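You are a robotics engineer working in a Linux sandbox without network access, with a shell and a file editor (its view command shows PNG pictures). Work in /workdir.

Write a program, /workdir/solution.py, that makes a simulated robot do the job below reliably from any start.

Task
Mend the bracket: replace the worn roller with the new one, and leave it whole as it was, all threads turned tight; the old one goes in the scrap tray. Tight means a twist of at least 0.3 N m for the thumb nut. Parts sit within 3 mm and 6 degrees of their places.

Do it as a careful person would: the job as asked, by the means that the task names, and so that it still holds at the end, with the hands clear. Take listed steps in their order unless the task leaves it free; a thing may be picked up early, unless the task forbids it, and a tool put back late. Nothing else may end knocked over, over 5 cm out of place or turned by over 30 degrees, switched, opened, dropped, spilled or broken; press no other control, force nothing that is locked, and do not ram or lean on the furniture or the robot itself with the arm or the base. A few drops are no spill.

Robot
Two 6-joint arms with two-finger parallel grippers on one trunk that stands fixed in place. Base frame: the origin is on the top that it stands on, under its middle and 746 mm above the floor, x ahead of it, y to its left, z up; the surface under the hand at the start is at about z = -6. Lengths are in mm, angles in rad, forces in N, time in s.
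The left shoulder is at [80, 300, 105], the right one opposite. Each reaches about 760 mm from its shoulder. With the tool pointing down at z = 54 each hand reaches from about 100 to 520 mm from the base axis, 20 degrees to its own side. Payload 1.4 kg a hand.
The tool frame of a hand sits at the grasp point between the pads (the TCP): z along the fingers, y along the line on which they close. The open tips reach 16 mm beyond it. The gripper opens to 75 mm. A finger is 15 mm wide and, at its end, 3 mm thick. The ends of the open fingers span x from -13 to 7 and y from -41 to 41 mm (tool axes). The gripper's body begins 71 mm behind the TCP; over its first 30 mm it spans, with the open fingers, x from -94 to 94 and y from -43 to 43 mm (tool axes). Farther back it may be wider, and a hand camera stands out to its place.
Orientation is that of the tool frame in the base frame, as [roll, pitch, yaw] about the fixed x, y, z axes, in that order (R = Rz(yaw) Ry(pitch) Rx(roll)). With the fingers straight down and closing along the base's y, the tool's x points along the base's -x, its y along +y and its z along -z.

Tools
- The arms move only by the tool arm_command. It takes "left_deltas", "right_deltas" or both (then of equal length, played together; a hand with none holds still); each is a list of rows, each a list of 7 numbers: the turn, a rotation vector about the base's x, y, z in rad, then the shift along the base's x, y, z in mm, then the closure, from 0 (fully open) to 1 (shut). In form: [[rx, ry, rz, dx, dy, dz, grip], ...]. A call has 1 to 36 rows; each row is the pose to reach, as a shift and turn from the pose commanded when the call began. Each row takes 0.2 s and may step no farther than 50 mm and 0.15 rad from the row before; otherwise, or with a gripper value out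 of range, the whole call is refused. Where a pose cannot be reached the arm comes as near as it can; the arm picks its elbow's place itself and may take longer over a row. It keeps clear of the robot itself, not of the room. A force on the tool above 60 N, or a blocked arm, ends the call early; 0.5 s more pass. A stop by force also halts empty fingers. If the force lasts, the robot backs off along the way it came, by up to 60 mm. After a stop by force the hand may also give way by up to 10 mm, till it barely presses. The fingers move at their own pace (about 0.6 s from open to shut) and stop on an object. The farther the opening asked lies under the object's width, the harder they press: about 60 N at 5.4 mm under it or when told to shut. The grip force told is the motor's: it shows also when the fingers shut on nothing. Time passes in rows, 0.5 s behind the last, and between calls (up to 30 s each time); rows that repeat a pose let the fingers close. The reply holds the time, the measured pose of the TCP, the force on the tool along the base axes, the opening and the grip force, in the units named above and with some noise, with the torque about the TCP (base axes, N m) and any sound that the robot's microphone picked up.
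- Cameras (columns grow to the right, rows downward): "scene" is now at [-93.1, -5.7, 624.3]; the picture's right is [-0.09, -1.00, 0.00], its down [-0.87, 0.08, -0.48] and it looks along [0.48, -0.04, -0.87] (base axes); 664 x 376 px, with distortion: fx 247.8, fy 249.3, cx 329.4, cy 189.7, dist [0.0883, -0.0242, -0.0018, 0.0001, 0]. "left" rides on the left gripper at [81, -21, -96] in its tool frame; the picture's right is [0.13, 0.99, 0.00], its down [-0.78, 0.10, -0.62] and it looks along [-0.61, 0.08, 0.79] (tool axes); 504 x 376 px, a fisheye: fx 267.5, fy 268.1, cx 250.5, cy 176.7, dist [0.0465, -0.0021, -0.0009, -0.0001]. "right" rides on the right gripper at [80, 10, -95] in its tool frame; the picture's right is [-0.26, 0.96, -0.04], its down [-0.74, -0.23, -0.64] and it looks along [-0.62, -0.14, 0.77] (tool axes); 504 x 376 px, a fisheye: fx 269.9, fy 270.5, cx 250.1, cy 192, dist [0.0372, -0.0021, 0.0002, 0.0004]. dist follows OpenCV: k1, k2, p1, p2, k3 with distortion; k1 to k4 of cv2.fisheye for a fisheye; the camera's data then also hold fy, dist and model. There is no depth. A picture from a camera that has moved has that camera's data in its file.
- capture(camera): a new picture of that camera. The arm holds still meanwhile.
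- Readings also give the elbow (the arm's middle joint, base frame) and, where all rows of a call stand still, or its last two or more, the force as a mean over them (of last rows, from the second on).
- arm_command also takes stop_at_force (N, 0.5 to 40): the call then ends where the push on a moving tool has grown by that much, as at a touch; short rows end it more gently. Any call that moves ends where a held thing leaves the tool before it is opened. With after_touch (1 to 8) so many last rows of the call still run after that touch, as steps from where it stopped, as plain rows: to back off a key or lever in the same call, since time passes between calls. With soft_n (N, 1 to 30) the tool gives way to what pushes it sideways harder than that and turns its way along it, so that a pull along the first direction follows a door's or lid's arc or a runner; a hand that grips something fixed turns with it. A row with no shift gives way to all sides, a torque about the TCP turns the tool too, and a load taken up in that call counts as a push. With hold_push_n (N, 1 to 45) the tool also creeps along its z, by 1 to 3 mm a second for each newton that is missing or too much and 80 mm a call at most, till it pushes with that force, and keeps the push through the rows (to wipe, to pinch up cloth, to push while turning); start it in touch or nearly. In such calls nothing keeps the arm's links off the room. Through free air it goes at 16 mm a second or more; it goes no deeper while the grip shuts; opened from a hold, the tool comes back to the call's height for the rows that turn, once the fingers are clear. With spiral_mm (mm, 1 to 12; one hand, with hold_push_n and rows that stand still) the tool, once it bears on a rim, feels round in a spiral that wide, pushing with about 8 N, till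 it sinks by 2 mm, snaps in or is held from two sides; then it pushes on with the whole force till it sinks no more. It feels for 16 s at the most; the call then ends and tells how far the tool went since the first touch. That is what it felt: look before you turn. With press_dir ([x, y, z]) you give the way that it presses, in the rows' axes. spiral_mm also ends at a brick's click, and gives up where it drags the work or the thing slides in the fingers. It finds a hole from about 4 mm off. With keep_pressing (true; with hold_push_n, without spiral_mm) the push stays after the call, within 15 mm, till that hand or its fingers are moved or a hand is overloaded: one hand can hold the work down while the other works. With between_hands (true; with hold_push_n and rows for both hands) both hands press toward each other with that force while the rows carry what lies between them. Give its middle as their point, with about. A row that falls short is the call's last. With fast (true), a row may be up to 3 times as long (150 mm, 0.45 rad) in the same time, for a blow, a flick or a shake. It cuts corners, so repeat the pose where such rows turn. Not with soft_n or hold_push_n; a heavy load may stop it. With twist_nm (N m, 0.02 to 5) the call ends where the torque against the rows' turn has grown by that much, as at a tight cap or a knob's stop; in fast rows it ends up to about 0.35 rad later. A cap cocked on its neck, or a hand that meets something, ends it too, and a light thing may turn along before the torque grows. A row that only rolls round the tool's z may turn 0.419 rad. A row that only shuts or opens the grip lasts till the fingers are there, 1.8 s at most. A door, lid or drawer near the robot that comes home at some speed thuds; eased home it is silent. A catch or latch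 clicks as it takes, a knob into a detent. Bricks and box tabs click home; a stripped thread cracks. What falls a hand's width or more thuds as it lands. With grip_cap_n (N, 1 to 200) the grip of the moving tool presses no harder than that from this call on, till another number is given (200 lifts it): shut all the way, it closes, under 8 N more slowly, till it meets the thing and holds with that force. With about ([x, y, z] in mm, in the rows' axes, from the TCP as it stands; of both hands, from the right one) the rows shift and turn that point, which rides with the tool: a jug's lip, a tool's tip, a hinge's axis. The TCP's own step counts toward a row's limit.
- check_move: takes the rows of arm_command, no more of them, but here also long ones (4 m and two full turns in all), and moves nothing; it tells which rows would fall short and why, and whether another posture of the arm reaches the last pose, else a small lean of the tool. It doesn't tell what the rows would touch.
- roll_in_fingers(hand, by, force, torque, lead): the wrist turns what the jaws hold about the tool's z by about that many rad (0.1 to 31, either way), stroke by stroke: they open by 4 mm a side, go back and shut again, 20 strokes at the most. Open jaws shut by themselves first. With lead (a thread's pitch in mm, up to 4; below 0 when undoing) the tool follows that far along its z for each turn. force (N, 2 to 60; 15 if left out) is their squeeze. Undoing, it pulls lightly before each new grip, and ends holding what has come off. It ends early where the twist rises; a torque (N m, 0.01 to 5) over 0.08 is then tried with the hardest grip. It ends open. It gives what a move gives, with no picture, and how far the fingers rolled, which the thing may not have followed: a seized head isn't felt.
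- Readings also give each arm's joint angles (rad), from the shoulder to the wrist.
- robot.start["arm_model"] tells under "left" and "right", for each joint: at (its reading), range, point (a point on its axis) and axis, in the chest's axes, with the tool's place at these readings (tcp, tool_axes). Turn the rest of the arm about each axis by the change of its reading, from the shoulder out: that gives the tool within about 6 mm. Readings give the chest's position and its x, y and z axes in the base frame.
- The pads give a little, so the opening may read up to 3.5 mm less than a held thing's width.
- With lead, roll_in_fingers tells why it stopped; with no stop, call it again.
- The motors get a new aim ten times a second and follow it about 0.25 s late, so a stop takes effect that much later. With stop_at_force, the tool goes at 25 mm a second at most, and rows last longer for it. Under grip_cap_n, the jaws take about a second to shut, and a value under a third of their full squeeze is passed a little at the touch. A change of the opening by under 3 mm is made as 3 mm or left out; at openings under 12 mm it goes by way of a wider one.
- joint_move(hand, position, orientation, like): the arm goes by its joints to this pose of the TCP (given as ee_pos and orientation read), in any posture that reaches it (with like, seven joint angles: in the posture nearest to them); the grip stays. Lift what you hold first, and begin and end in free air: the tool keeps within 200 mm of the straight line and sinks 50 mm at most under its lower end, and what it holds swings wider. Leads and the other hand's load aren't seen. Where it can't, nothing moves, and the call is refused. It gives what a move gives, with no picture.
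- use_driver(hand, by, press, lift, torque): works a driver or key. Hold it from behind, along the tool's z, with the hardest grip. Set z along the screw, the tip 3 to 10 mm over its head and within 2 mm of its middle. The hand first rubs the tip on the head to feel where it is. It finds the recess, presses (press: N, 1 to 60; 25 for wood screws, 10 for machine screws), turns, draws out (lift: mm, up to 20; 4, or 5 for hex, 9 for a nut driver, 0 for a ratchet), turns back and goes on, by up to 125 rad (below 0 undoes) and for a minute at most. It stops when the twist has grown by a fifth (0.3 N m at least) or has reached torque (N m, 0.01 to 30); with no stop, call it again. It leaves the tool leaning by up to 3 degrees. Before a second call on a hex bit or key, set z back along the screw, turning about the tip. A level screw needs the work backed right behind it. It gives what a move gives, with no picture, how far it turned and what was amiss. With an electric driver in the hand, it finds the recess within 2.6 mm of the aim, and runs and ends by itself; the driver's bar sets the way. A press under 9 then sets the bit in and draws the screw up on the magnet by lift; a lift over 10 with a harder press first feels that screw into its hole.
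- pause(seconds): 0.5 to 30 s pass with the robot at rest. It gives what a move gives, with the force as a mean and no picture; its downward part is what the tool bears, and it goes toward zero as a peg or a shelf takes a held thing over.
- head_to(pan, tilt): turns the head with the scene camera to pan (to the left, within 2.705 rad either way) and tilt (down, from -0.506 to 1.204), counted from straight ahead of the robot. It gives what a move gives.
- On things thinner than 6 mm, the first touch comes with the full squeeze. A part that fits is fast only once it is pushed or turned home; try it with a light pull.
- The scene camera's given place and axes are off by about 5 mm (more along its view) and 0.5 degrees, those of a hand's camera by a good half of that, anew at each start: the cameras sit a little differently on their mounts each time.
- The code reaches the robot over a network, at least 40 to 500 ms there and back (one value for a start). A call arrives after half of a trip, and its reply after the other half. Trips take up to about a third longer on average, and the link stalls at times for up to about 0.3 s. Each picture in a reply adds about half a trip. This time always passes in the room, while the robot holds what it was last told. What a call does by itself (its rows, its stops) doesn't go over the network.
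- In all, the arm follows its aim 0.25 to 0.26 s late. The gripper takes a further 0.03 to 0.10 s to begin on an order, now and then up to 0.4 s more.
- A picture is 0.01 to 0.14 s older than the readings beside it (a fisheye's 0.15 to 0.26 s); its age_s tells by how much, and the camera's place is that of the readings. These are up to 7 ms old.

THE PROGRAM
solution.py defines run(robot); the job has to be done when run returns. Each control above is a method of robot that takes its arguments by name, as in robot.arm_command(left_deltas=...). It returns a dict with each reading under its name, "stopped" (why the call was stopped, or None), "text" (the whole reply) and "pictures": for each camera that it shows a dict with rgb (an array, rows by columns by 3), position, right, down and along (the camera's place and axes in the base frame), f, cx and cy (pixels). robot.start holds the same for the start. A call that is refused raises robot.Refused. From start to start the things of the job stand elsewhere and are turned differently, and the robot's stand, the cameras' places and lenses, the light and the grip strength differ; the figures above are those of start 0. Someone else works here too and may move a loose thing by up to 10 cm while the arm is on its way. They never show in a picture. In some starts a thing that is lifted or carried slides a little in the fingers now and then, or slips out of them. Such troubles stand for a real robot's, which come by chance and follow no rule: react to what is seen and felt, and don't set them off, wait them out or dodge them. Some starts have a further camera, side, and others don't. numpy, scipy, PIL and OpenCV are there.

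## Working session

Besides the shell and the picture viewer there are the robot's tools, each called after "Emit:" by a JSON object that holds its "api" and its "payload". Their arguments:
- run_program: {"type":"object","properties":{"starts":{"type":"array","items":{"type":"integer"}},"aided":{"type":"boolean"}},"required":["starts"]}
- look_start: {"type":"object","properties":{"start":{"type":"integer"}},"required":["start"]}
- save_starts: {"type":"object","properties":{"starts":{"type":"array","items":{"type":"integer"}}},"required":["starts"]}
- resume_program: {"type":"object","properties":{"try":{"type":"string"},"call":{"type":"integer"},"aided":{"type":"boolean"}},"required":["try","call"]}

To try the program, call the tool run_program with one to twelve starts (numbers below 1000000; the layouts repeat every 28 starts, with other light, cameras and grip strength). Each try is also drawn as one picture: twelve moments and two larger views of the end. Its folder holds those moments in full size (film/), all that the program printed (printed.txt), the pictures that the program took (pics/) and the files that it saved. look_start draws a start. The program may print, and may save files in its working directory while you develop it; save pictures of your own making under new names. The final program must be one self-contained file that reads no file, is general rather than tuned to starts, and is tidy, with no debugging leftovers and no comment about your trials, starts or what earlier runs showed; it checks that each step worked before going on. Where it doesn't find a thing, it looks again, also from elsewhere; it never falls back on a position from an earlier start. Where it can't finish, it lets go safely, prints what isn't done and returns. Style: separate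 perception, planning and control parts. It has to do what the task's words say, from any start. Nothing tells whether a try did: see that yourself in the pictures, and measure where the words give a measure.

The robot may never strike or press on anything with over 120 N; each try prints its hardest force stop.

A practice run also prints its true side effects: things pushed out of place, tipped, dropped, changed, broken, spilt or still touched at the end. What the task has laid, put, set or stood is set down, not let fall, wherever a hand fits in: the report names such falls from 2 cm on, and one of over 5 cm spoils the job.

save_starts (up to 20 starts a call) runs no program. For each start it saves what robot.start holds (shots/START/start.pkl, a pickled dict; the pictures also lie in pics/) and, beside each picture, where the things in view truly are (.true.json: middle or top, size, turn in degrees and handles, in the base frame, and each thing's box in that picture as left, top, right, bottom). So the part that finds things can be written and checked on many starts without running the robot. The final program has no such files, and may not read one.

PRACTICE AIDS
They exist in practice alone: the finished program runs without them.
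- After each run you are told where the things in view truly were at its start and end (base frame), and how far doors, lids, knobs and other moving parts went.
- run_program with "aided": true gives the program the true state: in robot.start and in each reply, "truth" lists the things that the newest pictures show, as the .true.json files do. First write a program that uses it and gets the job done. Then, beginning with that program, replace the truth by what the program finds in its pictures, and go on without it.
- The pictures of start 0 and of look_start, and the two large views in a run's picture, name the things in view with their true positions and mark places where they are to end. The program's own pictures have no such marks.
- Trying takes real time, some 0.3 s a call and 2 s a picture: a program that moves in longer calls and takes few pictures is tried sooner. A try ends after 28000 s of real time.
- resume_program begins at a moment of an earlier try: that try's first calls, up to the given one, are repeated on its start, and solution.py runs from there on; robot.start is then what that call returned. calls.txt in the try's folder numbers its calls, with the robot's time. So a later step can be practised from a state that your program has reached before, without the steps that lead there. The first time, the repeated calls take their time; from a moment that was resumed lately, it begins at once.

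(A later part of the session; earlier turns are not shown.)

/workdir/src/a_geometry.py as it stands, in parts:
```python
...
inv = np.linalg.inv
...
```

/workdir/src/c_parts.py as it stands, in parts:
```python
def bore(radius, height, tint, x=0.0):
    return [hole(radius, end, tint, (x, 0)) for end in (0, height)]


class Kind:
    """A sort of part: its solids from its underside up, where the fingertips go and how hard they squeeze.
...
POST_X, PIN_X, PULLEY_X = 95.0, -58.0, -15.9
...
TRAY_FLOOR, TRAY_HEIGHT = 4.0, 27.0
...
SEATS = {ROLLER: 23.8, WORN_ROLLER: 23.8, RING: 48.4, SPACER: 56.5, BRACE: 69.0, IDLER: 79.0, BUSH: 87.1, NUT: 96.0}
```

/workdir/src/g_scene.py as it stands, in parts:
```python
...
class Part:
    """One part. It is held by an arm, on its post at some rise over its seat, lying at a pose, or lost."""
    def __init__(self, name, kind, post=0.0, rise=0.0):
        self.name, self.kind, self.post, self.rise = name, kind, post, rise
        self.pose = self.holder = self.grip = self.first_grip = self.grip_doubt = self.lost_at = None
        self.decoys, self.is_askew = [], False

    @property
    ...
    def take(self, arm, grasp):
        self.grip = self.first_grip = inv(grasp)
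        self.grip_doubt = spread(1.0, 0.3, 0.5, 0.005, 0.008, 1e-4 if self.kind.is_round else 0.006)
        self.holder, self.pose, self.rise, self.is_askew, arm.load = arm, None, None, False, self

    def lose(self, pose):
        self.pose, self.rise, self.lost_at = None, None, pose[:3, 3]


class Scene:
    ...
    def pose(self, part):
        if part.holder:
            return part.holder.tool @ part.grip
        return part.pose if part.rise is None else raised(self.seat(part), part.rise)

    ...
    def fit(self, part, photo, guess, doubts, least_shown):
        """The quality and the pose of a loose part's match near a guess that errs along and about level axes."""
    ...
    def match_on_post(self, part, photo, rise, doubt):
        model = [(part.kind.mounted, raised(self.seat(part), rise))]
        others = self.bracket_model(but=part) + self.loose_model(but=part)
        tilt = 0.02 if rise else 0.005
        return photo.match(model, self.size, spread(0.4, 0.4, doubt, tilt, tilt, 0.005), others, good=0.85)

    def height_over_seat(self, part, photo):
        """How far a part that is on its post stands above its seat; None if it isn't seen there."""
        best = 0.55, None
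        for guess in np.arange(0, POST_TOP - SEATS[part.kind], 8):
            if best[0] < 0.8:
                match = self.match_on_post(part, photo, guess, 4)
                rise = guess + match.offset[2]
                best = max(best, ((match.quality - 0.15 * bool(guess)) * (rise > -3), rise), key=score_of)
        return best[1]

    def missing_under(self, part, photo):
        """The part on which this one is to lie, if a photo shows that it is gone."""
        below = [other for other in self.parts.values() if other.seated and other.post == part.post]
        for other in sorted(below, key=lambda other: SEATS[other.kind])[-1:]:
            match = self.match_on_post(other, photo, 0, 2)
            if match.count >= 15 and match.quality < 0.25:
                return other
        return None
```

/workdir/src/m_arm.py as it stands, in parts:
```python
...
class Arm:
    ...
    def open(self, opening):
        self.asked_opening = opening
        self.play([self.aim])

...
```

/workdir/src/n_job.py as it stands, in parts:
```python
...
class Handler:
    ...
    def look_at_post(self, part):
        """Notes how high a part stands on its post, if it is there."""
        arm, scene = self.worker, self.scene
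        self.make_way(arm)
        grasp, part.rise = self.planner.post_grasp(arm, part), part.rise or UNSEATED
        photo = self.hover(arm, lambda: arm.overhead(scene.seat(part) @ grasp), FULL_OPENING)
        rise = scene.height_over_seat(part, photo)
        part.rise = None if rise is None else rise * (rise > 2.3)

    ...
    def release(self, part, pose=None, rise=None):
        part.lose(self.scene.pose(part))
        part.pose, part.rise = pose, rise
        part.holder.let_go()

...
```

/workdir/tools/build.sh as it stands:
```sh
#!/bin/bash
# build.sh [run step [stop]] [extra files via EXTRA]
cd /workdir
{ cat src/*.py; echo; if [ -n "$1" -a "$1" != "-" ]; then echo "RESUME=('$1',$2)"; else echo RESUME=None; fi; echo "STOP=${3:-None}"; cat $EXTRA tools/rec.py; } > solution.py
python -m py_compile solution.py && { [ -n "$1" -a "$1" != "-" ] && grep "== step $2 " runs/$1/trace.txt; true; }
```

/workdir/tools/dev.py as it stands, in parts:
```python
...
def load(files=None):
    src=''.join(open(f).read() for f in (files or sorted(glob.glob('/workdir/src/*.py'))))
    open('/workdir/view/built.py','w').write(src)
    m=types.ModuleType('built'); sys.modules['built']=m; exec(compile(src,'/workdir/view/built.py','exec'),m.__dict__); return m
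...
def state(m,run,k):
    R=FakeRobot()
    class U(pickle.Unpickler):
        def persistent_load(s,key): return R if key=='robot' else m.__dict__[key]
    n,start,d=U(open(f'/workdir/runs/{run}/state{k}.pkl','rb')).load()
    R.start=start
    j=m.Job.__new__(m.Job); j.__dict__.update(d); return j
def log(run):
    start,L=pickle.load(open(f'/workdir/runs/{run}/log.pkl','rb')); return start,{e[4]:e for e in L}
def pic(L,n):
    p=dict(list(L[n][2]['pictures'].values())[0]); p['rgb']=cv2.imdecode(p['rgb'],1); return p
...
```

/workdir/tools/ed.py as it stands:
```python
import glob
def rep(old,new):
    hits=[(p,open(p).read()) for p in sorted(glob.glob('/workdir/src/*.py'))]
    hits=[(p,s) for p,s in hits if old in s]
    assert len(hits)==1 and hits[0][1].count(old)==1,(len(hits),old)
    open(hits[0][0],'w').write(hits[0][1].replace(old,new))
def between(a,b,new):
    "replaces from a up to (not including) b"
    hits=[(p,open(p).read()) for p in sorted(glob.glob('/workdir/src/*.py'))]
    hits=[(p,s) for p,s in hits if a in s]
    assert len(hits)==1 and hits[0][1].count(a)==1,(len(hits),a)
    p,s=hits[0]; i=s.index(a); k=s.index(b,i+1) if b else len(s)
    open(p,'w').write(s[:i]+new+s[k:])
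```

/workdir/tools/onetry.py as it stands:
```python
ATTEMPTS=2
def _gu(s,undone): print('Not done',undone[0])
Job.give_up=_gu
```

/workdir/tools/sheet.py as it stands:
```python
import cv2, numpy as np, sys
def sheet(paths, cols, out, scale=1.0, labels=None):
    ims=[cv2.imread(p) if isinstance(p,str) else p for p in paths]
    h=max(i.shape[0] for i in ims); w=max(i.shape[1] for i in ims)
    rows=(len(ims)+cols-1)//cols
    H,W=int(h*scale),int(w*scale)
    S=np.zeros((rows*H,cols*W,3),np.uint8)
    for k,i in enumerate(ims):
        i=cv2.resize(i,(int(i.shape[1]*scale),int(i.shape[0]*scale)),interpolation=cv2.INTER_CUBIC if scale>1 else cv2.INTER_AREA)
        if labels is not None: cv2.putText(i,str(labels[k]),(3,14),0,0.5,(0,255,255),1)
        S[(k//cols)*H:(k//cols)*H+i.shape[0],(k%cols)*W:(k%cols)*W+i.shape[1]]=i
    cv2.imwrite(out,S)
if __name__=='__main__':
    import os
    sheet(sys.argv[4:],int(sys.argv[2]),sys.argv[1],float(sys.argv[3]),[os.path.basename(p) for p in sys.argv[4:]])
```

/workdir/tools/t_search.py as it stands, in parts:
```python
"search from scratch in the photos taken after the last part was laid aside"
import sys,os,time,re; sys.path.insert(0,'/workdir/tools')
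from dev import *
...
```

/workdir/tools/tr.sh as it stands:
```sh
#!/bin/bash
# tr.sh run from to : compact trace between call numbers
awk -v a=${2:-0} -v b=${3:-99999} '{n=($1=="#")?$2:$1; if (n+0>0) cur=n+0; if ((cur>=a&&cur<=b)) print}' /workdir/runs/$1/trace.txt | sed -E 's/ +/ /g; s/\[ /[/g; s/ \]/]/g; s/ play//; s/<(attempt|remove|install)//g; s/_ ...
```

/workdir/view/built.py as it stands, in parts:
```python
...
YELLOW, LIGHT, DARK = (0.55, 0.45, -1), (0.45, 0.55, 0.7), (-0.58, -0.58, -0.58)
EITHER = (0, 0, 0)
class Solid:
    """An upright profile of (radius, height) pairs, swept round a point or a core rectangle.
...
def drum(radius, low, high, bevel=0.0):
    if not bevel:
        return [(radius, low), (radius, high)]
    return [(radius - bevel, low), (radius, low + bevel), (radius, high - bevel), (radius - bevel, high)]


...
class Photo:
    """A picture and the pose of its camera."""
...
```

```bash
cd /workdir && sed -i 's/lost_at/last_at/g' src/*.py tools/rec.py tools/t_search.py && python - <<'E'
import sys; sys.path.insert(0,'/workdir/tools')
from ed import *
rep('''        part.lose(self.scene.pose(part))
        part.pose, part.rise = pose, rise
''','''        part.pose, part.rise, part.last_at = pose, rise, self.scene.pose(part)[:3, 3]
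''')
E
cat > tools/t_post.py <<'E'
"on-post check: the part just fitted (should be seen), and the next (should not)"
import sys,re; sys.path.insert(0,'/workdir/tools')
from dev import *
m=load(); m.Part.is_askew=False; m.Part.last_at=None
def photo(j,L,v):
    B=j.scene.calibration.bracket
    j.scene.calibration.state[j.scene.calibration.slots['size']]=v['size']
    ph=m.Photo(pic(L,v['n']),B@m.inv(v['pose'])@v['camera']); ph.blocked=np.unpackbits(v['blocked'])[:ph.blocked.size].reshape(ph.blocked.shape); return ph
for run in sys.argv[1:]:
    s,L=log(run); V=pickle.load(open(f'/workdir/runs/{run}/views.pkl','rb'))
    calls={int(a):int(b) for a,b in re.findall(r'== step (\d+) fit.*? call (\d+)',open(f'/workdir/runs/{run}/trace.txt').read())}
    end=re.findall(r'== step 18 take.*? call (\d+)',open(f'/workdir/runs/{run}/trace.txt').read())
    if end and 17 in calls: calls[18]=int(end[0])
    out=[]
    for k in range(9,18):
        if k not in calls or k+1 not in calls: continue
        j=state(m,run,k+1); sc=j.scene; P=sc.parts; p=j.post
        order=[P[m.ROLLER,p],P[m.RING,p],P[m.SPACER,p],P[m.BRACE,0],P[m.IDLER,0],P[m.BUSH,95],P[m.BUSH,-95],P[m.NUT,95],P[m.NUT,-95]]
        vs=[v for v in V if calls[k]<v['n']<=calls[k+1] and 'look_at_bracket' in v['tag']]
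        ph=photo(j,L,vs[-1]); part=order[k-9]
        def probe(part):
            r=part.rise; part.rise=m.UNSEATED
            ms=[(g,sc.match_on_post(part,ph,g,4)) for g in np.arange(0,m.POST_TOP-m.SEATS[part.kind],8)]; h=sc.height_over_seat(part,ph); part.rise=r
            g,b=max(ms[1:],key=lambda x:x[1].quality)
            return f"{'None' if h is None else round(h,1)} q0 {ms[0][1].quality:.2f}@{ms[0][1].offset[2]:.1f} n{ms[0][1].count} other {b.quality:.2f}@{g+b.offset[2]:.0f}"
        t=f"{run[4:]:9} {part.name:15} T {probe(part):45}"
        nxt={9:1,10:2,11:3,12:4,13:6,14:7,15:8}.get(k)
        if nxt: t+=f" | F {order[nxt].name[:8]:8} {probe(order[nxt]):42}"
        # the line-up photo of this step: is the part below seen?
        j=state(m,run,k); sc=j.scene; q=[x for x in sc.parts.values() if x.name==part.name and x.post==part.post][0]
        g=[v['n'] for v in V if calls[k]<v['n']<=calls[k+1] and 'gauge' in v['tag'] and 'line_up' in v['tag']]
        below=sorted([o for o in sc.parts.values() if o.seated and o.post==q.post],key=lambda o:m.SEATS[o.kind])
        if g and below:
            ph=photo(j,L,[v for v in vs if v['n']==g[0]][-1]); q.rise=m.HOVER+8-m.SEATS[q.kind]
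            x=sc.match_on_post(below[-1],ph,0,2); t+=f" | under {below[-1].name[:8]} {x.quality:.2f} n{x.count}"
        print(t,flush=True)
E
ls -d runs/018_* runs/020_* | xargs -n1 basename | tr '\n' ' '; time (python tools/t_post.py 020_start32 020_start33 020_start34 020_start98 020_start105 020_start36 > /tmp/p1.txt & python tools/t_post.py $(ls -d runs/018_* | xargs -n1 basename | head -6) > /tmp/p2.txt; wait); cat /tmp/p1.txt /tmp/p2.txt | sort -k2,2 -s
```

```text
018_start102 018_start107 018_start42 018_start55 018_start69 018_start76 018_start77 018_start78 020_start104 020_start105 020_start32 020_start33 020_start34 020_start35 020_start36 020_start38 020_start39 020_start40 020_start43 020_start98 start32   axle brace      T 0.1 q0 0.84@0.1 n100 other 0.86@1             | F idler ar None q0 0.12@16.8 n97 other 0.15@18       
start33   axle brace      T 1.9 q0 0.85@1.9 n98 other 0.85@2              | F idler ar None q0 0.10@17.0 n96 other 0.13@20       
start34   axle brace      T 0.6 q0 0.85@0.6 n109 other 0.86@1             | F idler ar None q0 0.13@17.8 n97 other 0.16@14       
start98   axle brace      T -1.4 q0 0.83@-1.4 n112 other 0.85@-1          | F idler ar None q0 0.11@15.6 n98 other 0.13@17       
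start36   axle brace      T -0.3 q0 0.93@-0.3 n97 other 0.92@-0           | F idler ar None q0 0.14@17.4 n98 other 0.18@18       
start42   axle brace      T 0.8 q0 0.90@0.8 n99 other 0.90@1              | F idler ar None q0 0.13@18.8 n97 other 0.14@20       
start55   axle brace      T 1.6 q0 0.91@1.6 n98 other 0.91@2              | F idler ar None q0 0.08@18.4 n97 other 0.15@28       
start69   axle brace      T -0.5 q0 0.87@-0.5 n102 other 0.87@-0          | F idler ar None q0 0.12@15.3 n96 other 0.13@17       
start76   axle brace      T 0.0 q0 0.88@0.0 n110 other 0.88@0             | F idler ar None q0 0.11@16.5 n97 other 0.15@27       
start32   bush            T 0.2 q0 0.94@0.2 n37 other 0.94@0              | F thumb nu None q0 0.07@1.2 n50 other 0.05@12         | under spacer 0.00 n0
start32   bush            T -0.4 q0 0.79@-0.4 n37 other 0.79@-0           | F thumb nu None q0 0.05@1.2 n50 other 0.04@12         | under spacer 0.00 n4
start33   bush            T -0.8 q0 0.85@-0.8 n19 other 0.85@-1           | F thumb nu None q0 0.03@4.5 n50 other 0.03@16         | under spacer 0.50 n6
start33   bush            T -1.0 q0 0.62@-1.0 n20 other 0.66@-1           | F thumb nu None q0 0.06@7.9 n50 other 0.06@8          | under spacer 0.50 n6
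start34   bush            T 0.6 q0 0.99@0.6 n38 other 0.99@1              | F thumb nu None q0 0.08@1.6 n50 other 0.06@13         | under spacer 0.00 n2
start34   bush            T -0.1 q0 0.88@-0.1 n37 other 0.88@0            | F thumb nu None q0 0.05@11.1 n50 other 0.06@11        | under spacer 0.00 n4
start98   bush            T -1.4 q0 0.88@-1.4 n19 other 0.88@-1           | F thumb nu None q0 0.09@14.1 n50 other 0.09@14        | under spacer 0.00 n0
start98   bush            T -1.9 q0 0.63@-1.9 n20 other 0.67@-2           | F thumb nu None q0 0.04@-0.5 n50 other 0.06@28        | under spacer 0.00 n4
start42   bush            T -0.1 q0 0.94@-0.1 n37 other 0.94@0            | F thumb nu None q0 0.06@6.8 n50 other 0.06@7          | under spacer 0.50 n6
start42   bush            T -1.7 q0 0.73@-1.7 n20 other 0.73@-1           | F thumb nu None q0 0.04@10.6 n50 other 0.06@11        | under spacer 0.00 n4
start55   bush            T -0.7 q0 0.72@-0.7 n20 other 0.78@-1           | F thumb nu None q0 0.05@7.2 n50 other 0.05@8          | under spacer 0.00 n4
start55   bush            T -0.3 q0 0.69@-0.3 n37 other 0.69@0            | F thumb nu None q0 0.04@7.3 n50 other 0.05@8          | under spacer 0.00 n0
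start69   bush            T 0.2 q0 0.93@0.2 n37 other 0.93@0              | F thumb nu None q0 0.05@10.0 n50 other 0.05@10        | under spacer 0.00 n0
start69   bush            T -1.2 q0 0.77@-1.2 n20 other 0.77@-1           | F thumb nu None q0 0.03@21.3 n50 other 0.05@8         | under spacer 0.00 n0
start32   idler arm       T 0.3 q0 0.78@0.3 n101 other 0.79@0             | F bush     None q0 0.28@-1.5 n21 other 0.14@1         | under axle bra 0.75 n9
start33   idler arm       T None q0 0.52@1.2 n101 other 0.50@2            | F bush     None q0 0.00@-9.2 n0 other 0.00@8          | under axle bra 0.75 n10
start34   idler arm       T 0.3 q0 0.80@0.3 n101 other 0.80@0             | F bush     None q0 0.33@-0.3 n37 other 0.36@1         | under axle bra 0.95 n20
start98   idler arm       T -0.2 q0 0.87@-0.2 n97 other 0.88@-0           | F bush     None q0 0.00@0.0 n37 other 0.00@8          | under axle bra 0.88 n24
start36   idler arm       T -0.5 q0 0.83@-0.5 n97 other 0.83@-0           | F bush     None q0 0.00@0.0 n37 other 0.00@8          | under axle bra 0.67 n9
start42   idler arm       T 0.1 q0 0.85@0.1 n102 other 0.85@0             | F bush     None q0 0.14@-1.4 n20 other 0.12@-1        | under axle bra 0.91 n11
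start55   idler arm       T 0.4 q0 0.79@0.4 n109 other 0.80@-0            | F bush     None q0 0.00@0.0 n42 other 0.00@8          | under axle bra 0.00 n5
start69   idler arm       T -0.7 q0 0.93@-0.7 n92 other 0.93@-1           | F bush     None q0 0.00@0.0 n36 other 0.00@8          | under axle bra 0.86 n16
start76   idler arm       T -0.1 q0 0.79@-0.1 n100 other 0.81@0           | F bush     None q0 0.00@0.0 n37 other 0.00@8          | under axle bra 1.00 n18
start32   new roller      T 0.6 q0 0.97@0.6 n130 other 0.97@1             | F retainin None q0 0.15@6.8 n48 other 0.20@8         
start33   new roller      T 0.3 q0 0.98@0.3 n132 other 0.98@1             | F retainin None q0 0.19@3.3 n48 other 0.19@4         
start34   new roller      T 0.4 q0 0.98@0.4 n131 other 0.98@0             | F retainin None q0 0.17@5.8 n48 other 0.19@7         
start98   new roller      T 0.6 q0 0.99@0.6 n131 other 0.99@1             | F retainin None q0 0.17@4.2 n48 other 0.19@5         
start36   new roller      T 0.6 q0 0.97@0.6 n132 other 0.97@1             | F retainin None q0 0.18@5.2 n49 other 0.19@6         
start42   new roller      T 0.4 q0 1.00@0.4 n131 other 1.00@0             | F retainin None q0 0.23@4.4 n48 other 0.28@5         
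start55   new roller      T 0.1 q0 0.98@0.1 n131 other 0.98@0             | F retainin None q0 0.19@2.2 n48 other 0.21@3         
start69   new roller      T -0.2 q0 0.98@-0.2 n131 other 0.98@-0          | F retainin None q0 0.18@2.7 n49 other 0.20@4         
start76   new roller      T 0.5 q0 0.98@0.5 n131 other 0.98@0             | F retainin None q0 0.17@2.5 n48 other 0.21@3         
start32   retaining ring  T -0.7 q0 0.94@-0.7 n48 other 0.94@-0           | F spacer   None q0 0.19@1.5 n37 other 0.24@20         | under new roll 0.97 n132
start33   retaining ring  T -0.5 q0 0.88@-0.5 n48 other 0.90@1            | F spacer   None q0 0.35@-1.2 n20 other 0.40@-1        | under new roll 0.99 n131
start34   retaining ring  T -0.8 q0 0.92@-0.8 n26 other 0.94@-1           | F spacer   None q0 0.17@1.2 n36 other 0.25@22         | under new roll 0.98 n131
start98   retaining ring  T 0.3 q0 0.94@0.3 n48 other 0.94@2              | F spacer   None q0 0.16@1.2 n36 other 0.21@2          | under new roll 0.96 n130
start36   retaining ring  T -0.5 q0 0.90@-0.5 n48 other 0.94@-0           | F spacer   None q0 0.40@-0.8 n20 other 0.31@26        | under new roll 0.99 n131
start42   retaining ring  T -1.2 q0 0.77@-1.2 n26 other 0.87@1            | F spacer   None q0 0.19@0.5 n36 other 0.29@37         | under new roll 1.00 n131
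start55   retaining ring  T 0.8 q0 0.92@0.8 n48 other 0.94@1              | F spacer   None q0 0.31@-2.5 n19 other 0.30@20        | under new roll 0.99 n131
start69   retaining ring  T 1.5 q0 0.94@1.5 n49 other 0.96@2              | F spacer   None q0 0.26@-2.0 n19 other 0.28@22        | under new roll 0.98 n133
start76   retaining ring  T 1.1 q0 0.92@1.1 n48 other 0.94@1              | F spacer   None q0 0.33@-3.3 n18 other 0.35@19        | under new roll 0.98 n132
start32   spacer          T 0.9 q0 0.86@0.9 n36 other 0.89@2              | F axle bra None q0 0.15@-9.7 n111 other 0.22@19       | under retainin 0.98 n48
start33   spacer          T 0.0 q0 0.77@0.0 n36 other 0.79@1              | F axle bra None q0 0.16@13.5 n111 other 0.17@16       | under retainin 0.92 n48
start34   spacer          T 0.7 q0 0.86@0.7 n37 other 0.86@1              | F axle bra None q0 0.22@17.6 n113 other 0.26@13       | under retainin 0.96 n48
start98   spacer          T -0.3 q0 0.84@-0.3 n37 other 0.84@0            | F axle bra None q0 0.17@-7.5 n100 other 0.30@21       | under retainin 0.88 n48
start36   spacer          T -0.4 q0 0.80@-0.4 n36 other 0.80@0            | F axle bra None q0 0.27@14.6 n100 other 0.31@15       | under retainin 0.96 n48
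start42   spacer          T 0.0 q0 0.89@0.0 n36 other 0.89@0              | F axle bra None q0 0.21@-5.3 n90 other 0.25@25        | under retainin 0.90 n48
start55   spacer          T -0.6 q0 0.89@-0.6 n19 other 0.95@-0           | F axle bra None q0 0.22@6.5 n110 other 0.37@45        | under retainin 0.88 n48
start69   spacer          T -0.2 q0 1.00@-0.2 n36 other 1.00@0            | F axle bra None q0 0.10@-5.1 n68 other 0.21@30        | under retainin 0.96 n49
start76   spacer          T 0.1 q0 0.94@0.1 n36 other 0.94@0              | F axle bra None q0 0.26@12.7 n104 other 0.24@13       | under retainin 0.92 n49
start32   thumb nut       T -0.8 q0 0.88@-0.8 n50 other 0.88@-1           | under bush 0.93 n32
start32   thumb nut       T -0.3 q0 0.92@-0.3 n50 other 0.94@-0           | under bush 0.03 n32
start33   thumb nut       T -0.4 q0 0.98@-0.4 n50 other 0.98@-0           | under bush 0.80 n37
start33   thumb nut       T -0.2 q0 0.96@-0.2 n50 other 0.94@-0           | under bush 0.77 n20
start34   thumb nut       T -0.7 q0 0.94@-0.7 n50 other 0.94@-1           | under bush 0.99 n31
start34   thumb nut       T -1.0 q0 0.90@-1.0 n50 other 0.92@-1           | under bush 0.84 n32
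start98   thumb nut       T -0.3 q0 0.90@-0.3 n50 other 0.90@-0           | under bush 0.79 n20
start98   thumb nut       T -0.9 q0 0.92@-0.9 n50 other 0.94@-1           | under bush 0.83 n17
start42   thumb nut       T -0.2 q0 0.94@-0.2 n50 other 0.94@-0           | under bush 0.84 n37
start42   thumb nut       T -0.2 q0 0.94@-0.2 n50 other 0.96@-0           | under bush 0.85 n32
start55   thumb nut       T 0.0 q0 0.88@0.0 n50 other 0.90@0              | under bush 0.89 n37
start55   thumb nut       T 0.0 q0 0.88@0.0 n50 other 0.91@0              | under bush 0.73 n37
start69   thumb nut       T -0.8 q0 0.92@-0.8 n50 other 0.90@-1           | under bush 0.90 n34
start69   thumb nut       T -1.1 q0 0.94@-1.1 n50 other 0.94@-1           | under bush 0.73 n20
start102  axle brace      T 1.1 q0 0.88@1.1 n108 other 0.88@1             | F idler ar None q0 0.07@13.0 n95 other 0.12@17       
start107  axle brace      T -0.3 q0 0.86@-0.3 n100 other 0.86@0           | F idler ar None q0 0.06@1.8 n95 other 0.18@41        
start102  bush            T 0.4 q0 0.87@0.4 n36 other 0.87@1              | F thumb nu None q0 0.03@9.9 n50 other 0.03@10         | under spacer 0.00 n0
start102  bush            T -1.0 q0 0.95@-1.0 n20 other 0.95@-1           | F thumb nu None q0 0.05@9.2 n50 other 0.05@10         | under spacer 0.00 n4
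start107  bush            T 0.2 q0 0.82@0.2 n37 other 0.82@0              | F thumb nu None q0 0.03@15.0 n50 other 0.03@15        | under spacer 0.75 n10
start107  bush            T -0.9 q0 0.81@-0.9 n20 other 0.80@-1           | F thumb nu None q0 0.03@18.1 n50 other 0.03@18        | under spacer 0.00 n0
start102  idler arm       T -0.1 q0 0.80@-0.1 n100 other 0.81@0           | F bush     None q0 0.00@0.0 n37 other 0.00@8          | under axle bra 0.81 n16
start107  idler arm       T 0.1 q0 0.77@0.1 n99 other 0.78@0              | F bush     None q0 0.00@0.0 n37 other 0.00@8          | under axle bra 0.50 n7
start105  new roller      T 0.2 q0 0.94@0.2 n132 other 0.94@0             | F retainin None q0 0.30@2.5 n48 other 0.34@3         
start102  new roller      T -0.1 q0 0.98@-0.1 n131 other 0.98@-0          | F retainin None q0 0.17@4.8 n48 other 0.21@6         
start107  new roller      T 1.1 q0 1.00@1.1 n132 other 0.99@1             | F retainin None q0 0.16@3.2 n49 other 0.20@4         
start105  retaining ring  T -0.4 q0 0.79@-0.4 n48 other 0.84@2            | F spacer   None q0 0.35@-2.2 n20 other 0.39@-1        | under new roll 0.97 n131
start102  retaining ring  T -0.2 q0 0.94@-0.2 n48 other 0.96@1            | F spacer   None q0 0.19@0.7 n36 other 0.22@1          | under new roll 0.98 n130
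start107  retaining ring  T -0.1 q0 0.86@-0.1 n49 other 0.92@1            | F spacer   None q0 0.20@-2.5 n20 other 0.26@18        | under new roll 0.94 n132
start102  spacer          T -0.4 q0 0.90@-0.4 n20 other 0.94@0            | F axle bra None q0 0.20@16.7 n111 other 0.21@17       | under retainin 0.90 n49
start107  spacer          T 0.6 q0 1.00@0.6 n36 other 1.00@1              | F axle bra None q0 0.18@4.1 n110 other 0.25@43        | under retainin 0.78 n49
start102  thumb nut       T -0.5 q0 0.94@-0.5 n50 other 0.96@-0           | under bush 0.83 n33
start102  thumb nut       T -0.7 q0 0.88@-0.7 n50 other 0.88@-1           | under bush 0.90 n16
start107  thumb nut       T 0.4 q0 0.92@0.4 n50 other 0.92@0              | under bush 0.76 n37
start107  thumb nut       T -0.6 q0 0.94@-0.6 n50 other 0.98@-0           | under bush 0.70 n20xargs: basename: terminated by signal 13

real	1m6.671s
user	2m4.356s
sys	0m4.041s
```

```bash
cd /workdir && python - <<'E'
import sys; sys.path.insert(0,'/workdir/tools')
from ed import *
rep('''        below = [other for other in self.parts.values() if other.seated and other.post == part.post]
''','''        below = [other for other in self.parts.values()
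                 if other.seated and other.last_at is not None and other.holes & part.holes]
''')
rep('''        self.decoys, self.is_askew = [], False
''','''        self.holes, self.decoys, self.is_askew = {post + x for x in kind.holes}, [], False
''')
rep('best = 0.55, None','best = 0.48, None'); rep('(rise > -3), rise)','(rise > -4), rise)'); rep('rise * (rise > 2.3)','rise * (rise > 2.7)')
E
grep -n '== step 14' runs/020_start33/trace.txt; n=$(grep '== step 14' runs/020_start33/trace.txt | sed -E 's/.* call ([0-9]+).*/\1/'); tools/tr.sh 020_start33 $((n-8)) $n; cat tools/show.py | head -30;  python tools/show.py 020_start33 $n
```

```text
793:== step 14 fit the bush call 749 t 1071.3 size 0.9684 bracket [ 426.27 -142.33  -47.43]
 741 [move<push_to<slide_down] r tips [-72.5 -0.3 88.3] F [0.8 -0.4 -0.2] Tz 0.01 o 24.6 part [-96. -0.2 85.1 -59. -0.2 84.9]
 742 [push_to<slide_down<put_on_post] r tips [-73.1 -0.9 83.3] F [0.3 -0.1 -0.2] Tz 0.02 o 24.6 part [-96.5 -0.9 80. -59.5 -0.9 79.9]
 743 [move<push_to<slide_down] r tips [-72.1 -0. 83.] F [0.3 -0.6 -0.1] Tz 0.03 o 24.6 part [-95.6 0.1 79.7 -58.6 0.1 79.6]
 744 [push_to<slide_down<put_on_post] r tips [-71.9 -0.1 82.5] F [-1.7 -1.4 0.8] Tz -0.01 o 24.6 part [-95.4 -0. 79.1 -58.4 -0. 79.2]
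 745 [move<slide_down<put_on_post] r tips [-72.1 0.1 82.9] F [0.3 0.4 1.5] Tz 0.02 o 24.6 part [-95.5 0.2 79.4 -58.5 0.1 79.6]
 746 [open<let_go<release] r tips [-71.2 0.4 81.] F [0.5 0.9 0.] Tz 0.01 o 37.6
 747 [move<travel<hover] r tips [-72.7 -1. 136.2] F [-0.7 -0.8 -0.8] Tz 0.02 o 37.6
 748 [travel<hover<look_at_post] r tips [-70.1 -0.4 137.4] F [-0.3 0.6 0.5] Tz 0.0 o 74.6
 749 match [bracket] n=191 q=0.93 [0.4 -1.3 -0.3 -0.1 0. -0.1]
 749 match [height_over_seat<look_at_post] n=116 q=0.58 [-0.3 0.2 1.1 0. 0.1 -0.2]
== step 14 fit the bush call 749 t 1071.3 size 0.9684 bracket [426.27 -142.33 -47.43]
"show.py run n[:k][f] ... : picture n with the k-th match's points; f = full frame"
import sys; sys.path.insert(0,'/workdir/tools')
from dev import *
m=load(); ims=[]; labels=[]
for a in sys.argv[1:]:
    if '_start' in a: start,L=log(a); V=pickle.load(open(f'/workdir/runs/{a}/views.pkl','rb')); continue
    full=a.endswith('f'); n,_,k=a.rstrip('f').partition(':'); n=int(n); vs=[v for v in V if v['n']==n]
    if not vs: ims.append(draw(m.Photo(pic(L,n),np.eye(4)),z=1,rot=L[n][1]['camera'] in('left','right'))); labels.append(a); continue
    v=vs[int(k or 0)]; ph=m.Photo(pic(L,n),v['camera']); rot=ph.lens.fisheye
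    if full or not len(v['pts']): ims.append(draw(ph,v['pts'],z=1,rot=rot)); labels.append(a); continue
    ph.rgb=255*(ph.rgb/255)**0.7
    u=ph.pixels(v['pts']); c=(u.min(0)+u.max(0))/2; z=float(np.clip(min(420/(np.ptp(u[:,0])+1),310/(np.ptp(u[:,1])+1)),1,6))
    for pts in (None,v['pts']):
        im=draw(ph,pts,z=z,rot=False); im=cv2.getRectSubPix(im,(504,376),tuple(map(float,c*z)))
        ims.append(cv2.rotate(im,cv2.ROTATE_180) if rot else im); labels.append(a)
sheet(ims,2 if len(ims)<=4 else 4,'/workdir/view/a.png',1.0 if len(ims)<=4 else 0.7,labels)
```

View /workdir/view/a.png

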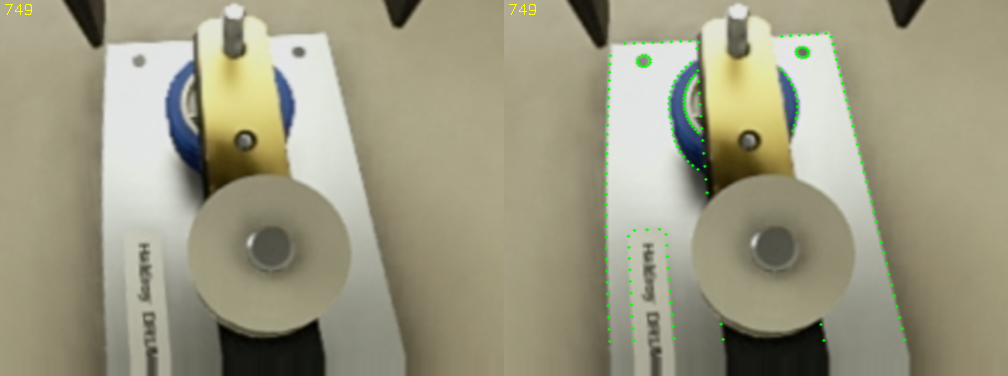

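```bash
cd /workdir && python - <<'E'
import sys; sys.path.insert(0,'/workdir/tools')
from ed import *
between('''IDLER = Kind(''','''TRAY_FLOOR, TRAY_HEIGHT''','''IDLER = Kind([Solid(drum(7.3, 0, 8), YELLOW, (-57.5, 0), core=(44.5, 5.55)), *bore(3.55, 8, YELLOW, PIN_X),
              *bore(4.5, 8, YELLOW, -POST_X), Solid(drum(21, 8.9, 31.4), EITHER, (PULLEY_X, 0)),
              Solid(drum(6.05, 31.4, 32.6), DARK, (PULLEY_X, 0), gap=2)], LIGHT, 3.3, 50, -70.0, (-POST_X, PIN_X),
             cue=-2, falls=((0, 0), (0.9, -0.1), (-0.9, -0.1), (np.pi / 2, -0.1), (-np.pi / 2, -0.1), (np.pi, -0.3)))

''')
E
EXTRA="tools/onetry.py" tools/build.sh 020_start104 14 16
```

```text
== step 14 fit the bush call 689 t 1363.7 size 0.9333 bracket [ 420.03 -151.53 -107.68]
```

```bash
cd /workdir && tools/build.sh
```

```text
(no output)
```

Emit:
{"api": "run_program", "payload": {"starts": [104,36,39,43]}}

```text
start 104: the program ran to its end; ended at 1724 s after 735 calls; force stops 0; side effects: none; picture: runs/021_start104/film.png
truly, at the start (base frame, mm): bracket plate middle [416.0, -154.0, 50.0], turned -109.0 degrees; new roller middle [493.0, -460.0, 10.0], turned 112.0 degrees; roller middle [388.0, -237.0, 33.0], turned -109.0 degrees; axle brace middle [416.0, -154.0, 72.0], turned -109.0 degrees; idler arm middle [432.0, -108.0, 89.0], turned -109.0 degrees; damping bush middle [444.0, -70.0, 85.0], turned -109.0 degrees; damping bush middle [388.0, -237.0, 85.0], turned -109.0 degrees; retaining ring middle [444.0, -70.0, 48.0], turned -109.0 degrees; retaining ring middle [388.0, -237.0, 48.0], turned -109.0 degrees; thumb nut middle [444.0, -70.0, 98.0], turned -109.0 degrees; thumb nut middle [388.0, -237.0, 100.0], turned 154.0 degrees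; worn roller middle [444.0, -70.0, 33.0], turned -109.0 degrees; scrap top [519.0, 198.0, 3.0], turned -82.0 degrees; scrap tray middle [519.0, 198.0, 14.0], turned -82.0 degrees; leaflet middle [679.0, -181.0, 136.0], turned -90.0 degrees
truly, at the end (base frame, mm): bracket plate middle [417.0, -153.0, 50.0], turned -108.0 degrees; new roller middle [275.0, 90.0, 10.0], turned -113.0 degrees; roller middle [389.0, -238.0, 33.0], turned -108.0 degrees; nylon spacer middle [297.0, -187.0, 5.0], turned -114.0 degrees; nylon spacer middle [389.0, -237.0, 57.0], turned -109.0 degrees; axle brace middle [321.0, -428.0, 8.0], turned 169.0 degrees; idler arm middle [248.0, -281.0, 15.0], turned -143.0 degrees; damping bush middle [274.0, -320.0, 3.0], turned -144.0 degrees; damping bush middle [285.0, -368.0, 3.0], turned -135.0 degrees; retaining ring middle [286.0, -474.0, 3.0], turned 103.0 degrees; retaining ring middle [389.0, -237.0, 48.0], turned -108.0 degrees; thumb nut middle [322.0, -319.0, 8.0], turned -88.0 degrees; thumb nut middle [345.0, -368.0, 8.0], turned -124.0 degrees; worn roller middle [533.0, 200.0, 15.0], turned 50.0 degrees; scrap top [521.0, 197.0, 3.0], turned -82.0 degrees; scrap tray middle [521.0, 197.0, 14.0], turned -82.0 degrees
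While trying to put the worn roller in the scrap tray: the worn roller didn't stay where it was put
While trying to put the worn roller in the scrap tray: something is in the left hand's way
While trying to put the worn roller in the scrap tray: something is in the left hand's way
While trying to put the worn roller in the scrap tray: something is in the left hand's way
While trying to put the worn roller in the scrap tray: something is in the left hand's way
While trying to put the worn roller in the scrap tray: the scrap tray isn't where it was seen
Not done: put the worn roller in the scrap tray; fit the new roller; fit the retaining ring; fit the spacer; fit the axle brace; fit the idler arm; fit the bush; fit the bush; fit the thumb nut; fit t
['== step 11 take the hands clear call 733 t 1716.5 size 0.932']
real 2589 cpu 319

start 36: the program ran to its end; ended at 1843 s after 1016 calls; force stops 0; side effects: none; picture: runs/021_start36/film.png
truly, at the start (base frame, mm): bracket plate middle [389.0, -139.0, 45.0], turned -93.0 degrees; new roller middle [463.0, -453.0, 5.0], turned 162.0 degrees; roller middle [384.0, -227.0, 27.0], turned -93.0 degrees; axle brace middle [389.0, -139.0, 67.0], turned -93.0 degrees; idler arm middle [391.0, -90.0, 83.0], turned -93.0 degrees; damping bush middle [393.0, -50.0, 79.0], turned -93.0 degrees; damping bush middle [384.0, -227.0, 79.0], turned -93.0 degrees; retaining ring middle [393.0, -50.0, 43.0], turned -93.0 degrees; retaining ring middle [384.0, -227.0, 43.0], turned -93.0 degrees; thumb nut middle [393.0, -50.0, 94.0], turned 0.0 degrees; thumb nut middle [384.0, -227.0, 94.0], turned -146.0 degrees; worn roller middle [393.0, -50.0, 27.0], turned -93.0 degrees; scrap top [502.0, 270.0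, -2.0], turned -79.0 degrees; scrap tray middle [502.0, 270.0, 9.0], turned -79.0 degrees; leaflet middle [642.0, -49.0, 127.0], turned -99.0 degrees; drum belt box middle [677.0, -576.0, 24.0], turned -122.0 degrees
truly, at the end (base frame, mm): bracket plate middle [389.0, -139.0, 45.0], turned -93.0 degrees; new roller middle [394.0, -51.0, 27.0], turned -140.0 degrees; roller middle [385.0, -227.0, 27.0], turned -93.0 degrees; nylon spacer middle [393.0, -50.0, 52.0], turned -78.0 degrees; nylon spacer middle [385.0, -228.0, 52.0], turned -93.0 degrees; axle brace middle [389.0, -140.0, 67.0], turned -93.0 degrees; idler arm middle [392.0, -92.0, 83.0], turned -92.0 degrees; damping bush middle [394.0, -51.0, 79.0], turned -166.0 degrees; damping bush middle [385.0, -228.0, 79.0], turned -101.0 degrees; retaining ring middle [394.0, -51.0, 43.0], turned 13.0 degrees; retaining ring middle [385.0, -228.0, 43.0], turned -93.0 degrees; thumb nut middle [394.0, -51.0, 93.0], turned -74.0 degrees; thumb nut middle [385.0, -228.0, 93.0], turned -50.0 degrees; worn roller middle [506.0, 273.0, 9.0], turned 70.0 degrees; scrap top [502.0, 270.0, -2.0], turned -79.0 degrees; scrap tray middle [502.0, 270.0, 9.0], turned -79.0 degrees
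ake off the retaining ring: the hands would be in each other's way
While trying to fit the axle brace: the fingers missed the axle brace
While trying to fit the bush: the right arm was stopped: stopped in row 1 (right hand): the held thing left the tool; the commanded pose is now the measured one
While trying to fit the bush: the bush slipped out of the fingers
While trying to fit the bush: the right arm was stopped: stopped in row 1 (right hand): the held thing left the tool; the commanded pose is now the measured one
While trying to fit the bush: the right arm was stopped: stopped in row 1 (right hand): the held thing left the tool; the commanded pose is now the measured one
While trying to fit the bush: the right arm was stopped: stopped in row 1 (right hand): the held thing left the tool; the commanded pose is now the measured one
The roller is replaced and both thumb nuts are tight.
['== step 18 take the hands clear call 1015 t 1838.1 size 0.92']
real 3158 cpu 93

start 39: the program ran to its end; ended at 1019 s after 561 calls; force stops 0; side effects: none; picture: runs/021_start39/film.png
truly, at the start (base frame, mm): bracket plate middle [381.0, -95.0, 50.0], turned -69.0 degrees; new roller middle [253.0, -230.0, 9.0], turned -78.0 degrees; roller middle [414.0, -181.0, 32.0], turned -69.0 degrees; nylon spacer middle [414.0, -181.0, 58.0], turned -69.0 degrees; axle brace middle [381.0, -95.0, 73.0], turned -69.0 degrees; idler arm middle [362.0, -48.0, 90.0], turned -69.0 degrees; damping bush middle [414.0, -181.0, 86.0], turned -69.0 degrees; retaining ring middle [347.0, -9.0, 48.0], turned -69.0 degrees; retaining ring middle [414.0, -181.0, 48.0], turned -69.0 degrees; thumb nut middle [347.0, -9.0, 100.0], turned 91.0 degrees; thumb nut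 middle [414.0, -181.0, 100.0], turned -69.0 degrees; worn roller middle [347.0, -9.0, 32.0], turned -69.0 degrees; scrap top [413.0, 247.0, 1.0], turned -89.0 degrees; scrap tray middle [413.0, 247.0, 11.0], turned -89.0 degrees; leaflet middle [688.0, -18.0, 128.0], turned -79.0 degrees
truly, at the end (base frame, mm): bracket plate middle [384.0, -96.0, 50.0], turned -69.0 degrees; new roller middle [253.0, -230.0, 9.0], turned -78.0 degrees; roller middle [417.0, -182.0, 32.0], turned -69.0 degrees; nylon spacer middle [327.0, -237.0, 3.0], turned -99.0 degrees; nylon spacer middle [417.0, -182.0, 58.0], turned -69.0 degrees; axle brace middle [231.0, -395.0, 6.0], turned 123.0 degrees; idler arm middle [335.0, -377.0, 14.0], turned 165.0 degrees; damping bush middle [255.0, -322.0, 2.0], turned -104.0 degrees; damping bush middle [363.0, -334.0, 2.0], turned -107.0 degrees; retaining ring middle [326.0, -431.0, 1.0], turned 152.0 degrees; retaining ring middle [417.0, -182.0, 48.0], turned -69.0 degrees; thumb nut middle [355.0, -285.0, 7.0], turned 43.0 degrees; thumb nut middle [303.0, -311.0, 7.0], turned 36.0 degrees; worn roller middle [418.0, 249.0, 13.0], turned 35.0 degrees; scrap top [413.0, 247.0, 1.0], turned -89.0 degrees; scrap tray middle [413.0, 247.0, 11.0], turned -89.0 degrees
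While trying to take off the thumb nut: the hands would be in each other's way
While trying to put the worn roller in the scrap tray: the worn roller didn't stay where it was put
While trying to put the worn roller in the scrap tray: a pose is out of the arm's reach
While trying to put the worn roller in the scrap tray: a pose is out of the arm's reach
While trying to put the worn roller in the scrap tray: a pose is out of the arm's reach
While trying to put the worn roller in the scrap tray: a pose is out of the arm's reach
While trying to put the worn roller in the scrap tray: a pose is out of the arm's reach
Not done: put the worn roller in the scrap tray; fit the new roller; fit the retaining ring; fit the spacer; fit the axle brace; fit the idler arm; fit the bush; fit the bush; fit the thumb nut; fit t
['== step 11 take the hands clear call 561 t 1016.8 size 0.967']
real 1704 cpu 164

start 43: the program ran to its end; ended at 12028 s after 3355 calls; force stops 0; side effects: none; picture: runs/021_start43/film.png
truly, at the start (base frame, mm): bracket plate middle [249.0, -73.0, 46.0], turned -145.0 degrees; new roller middle [323.0, -541.0, 6.0], turned -78.0 degrees; roller middle [175.0, -124.0, 29.0], turned -145.0 degrees; axle brace middle [249.0, -73.0, 69.0], turned -145.0 degrees; idler arm middle [289.0, -45.0, 86.0], turned -145.0 degrees; damping bush middle [322.0, -22.0, 81.0], turned -145.0 degrees; retaining ring middle [322.0, -22.0, 44.0], turned -145.0 degrees; retaining ring middle [175.0, -124.0, 44.0], turned -145.0 degrees; thumb nut middle [322.0, -22.0, 97.0], turned 71.0 degrees; thumb nut middle [175.0, -124.0, 95.0], turned -145.0 degrees; worn roller middle [322.0, -22.0, 29.0], turned -145.0 degrees; scrap top [392.0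, 258.0, -1.0], turned -76.0 degrees; scrap tray middle [392.0, 258.0, 9.0], turned -76.0 degrees; leaflet middle [596.0, -214.0, 125.0], turned -83.0 degrees; drum belt box middle [728.0, -522.0, 38.0], turned -48.0 degrees
truly, at the end (base frame, mm): bracket plate middle [250.0, -73.0, 46.0], turned -145.0 degrees; new roller middle [323.0, -541.0, 6.0], turned -78.0 degrees; roller middle [177.0, -125.0, 29.0], turned -145.0 degrees; nylon spacer middle [236.0, -386.0, 1.0], turned 75.0 degrees; nylon spacer middle [177.0, -125.0, 54.0], turned -145.0 degrees; axle brace middle [259.0, -243.0, 4.0], turned -136.0 degrees; idler arm middle [327.0, -345.0, 11.0], turned -159.0 degrees; damping bush middle [342.0, -231.0, -1.0], turned 158.0 degrees; damping bush middle [295.0, -280.0, -1.0], turned 164.0 degrees; retaining ring middle [283.0, -423.0, -1.0], turned -116.0 degrees; retaining ring middle [177.0, -125.0, 44.0], turned -145.0 degrees; thumb nut middle [342.0, -278.0, 5.0], turned 117.0 degrees; thumb nut middle [259.0, -316.0, 5.0], turned 63.0 degrees; worn roller middle [398.0, 259.0, 10.0], turned -50.0 degrees; scrap top [392.0, 258.0, -1.0], turned -76.0 degrees; scrap tray middle [392.0, 258.0, 9.0], turned -76.0 degrees
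While trying to take off the retaining ring: the hands would be in each other's way
While trying to put the worn roller in the scrap tray: the worn roller didn't stay where it was put
While trying to put the worn roller in the scrap tray: the worn roller is out of reach
While trying to put the worn roller in the scrap tray: the worn roller can't be found
While trying to put the worn roller in the scrap tray: the worn roller can't be found
While trying to put the worn roller in the scrap tray: the worn roller is out of reach
While trying to put the worn roller in the scrap tray: the worn roller can't be found
Not done: put the worn roller in the scrap tray; fit the new roller; fit the retaining ring; fit the spacer; fit the axle brace; fit the idler arm; fit the bush; fit the bush; fit the thumb nut; fit t
['== step 11 take the hands clear call 3354 t 12016.3 size 0.9']
real 14193 cpu 7065
```

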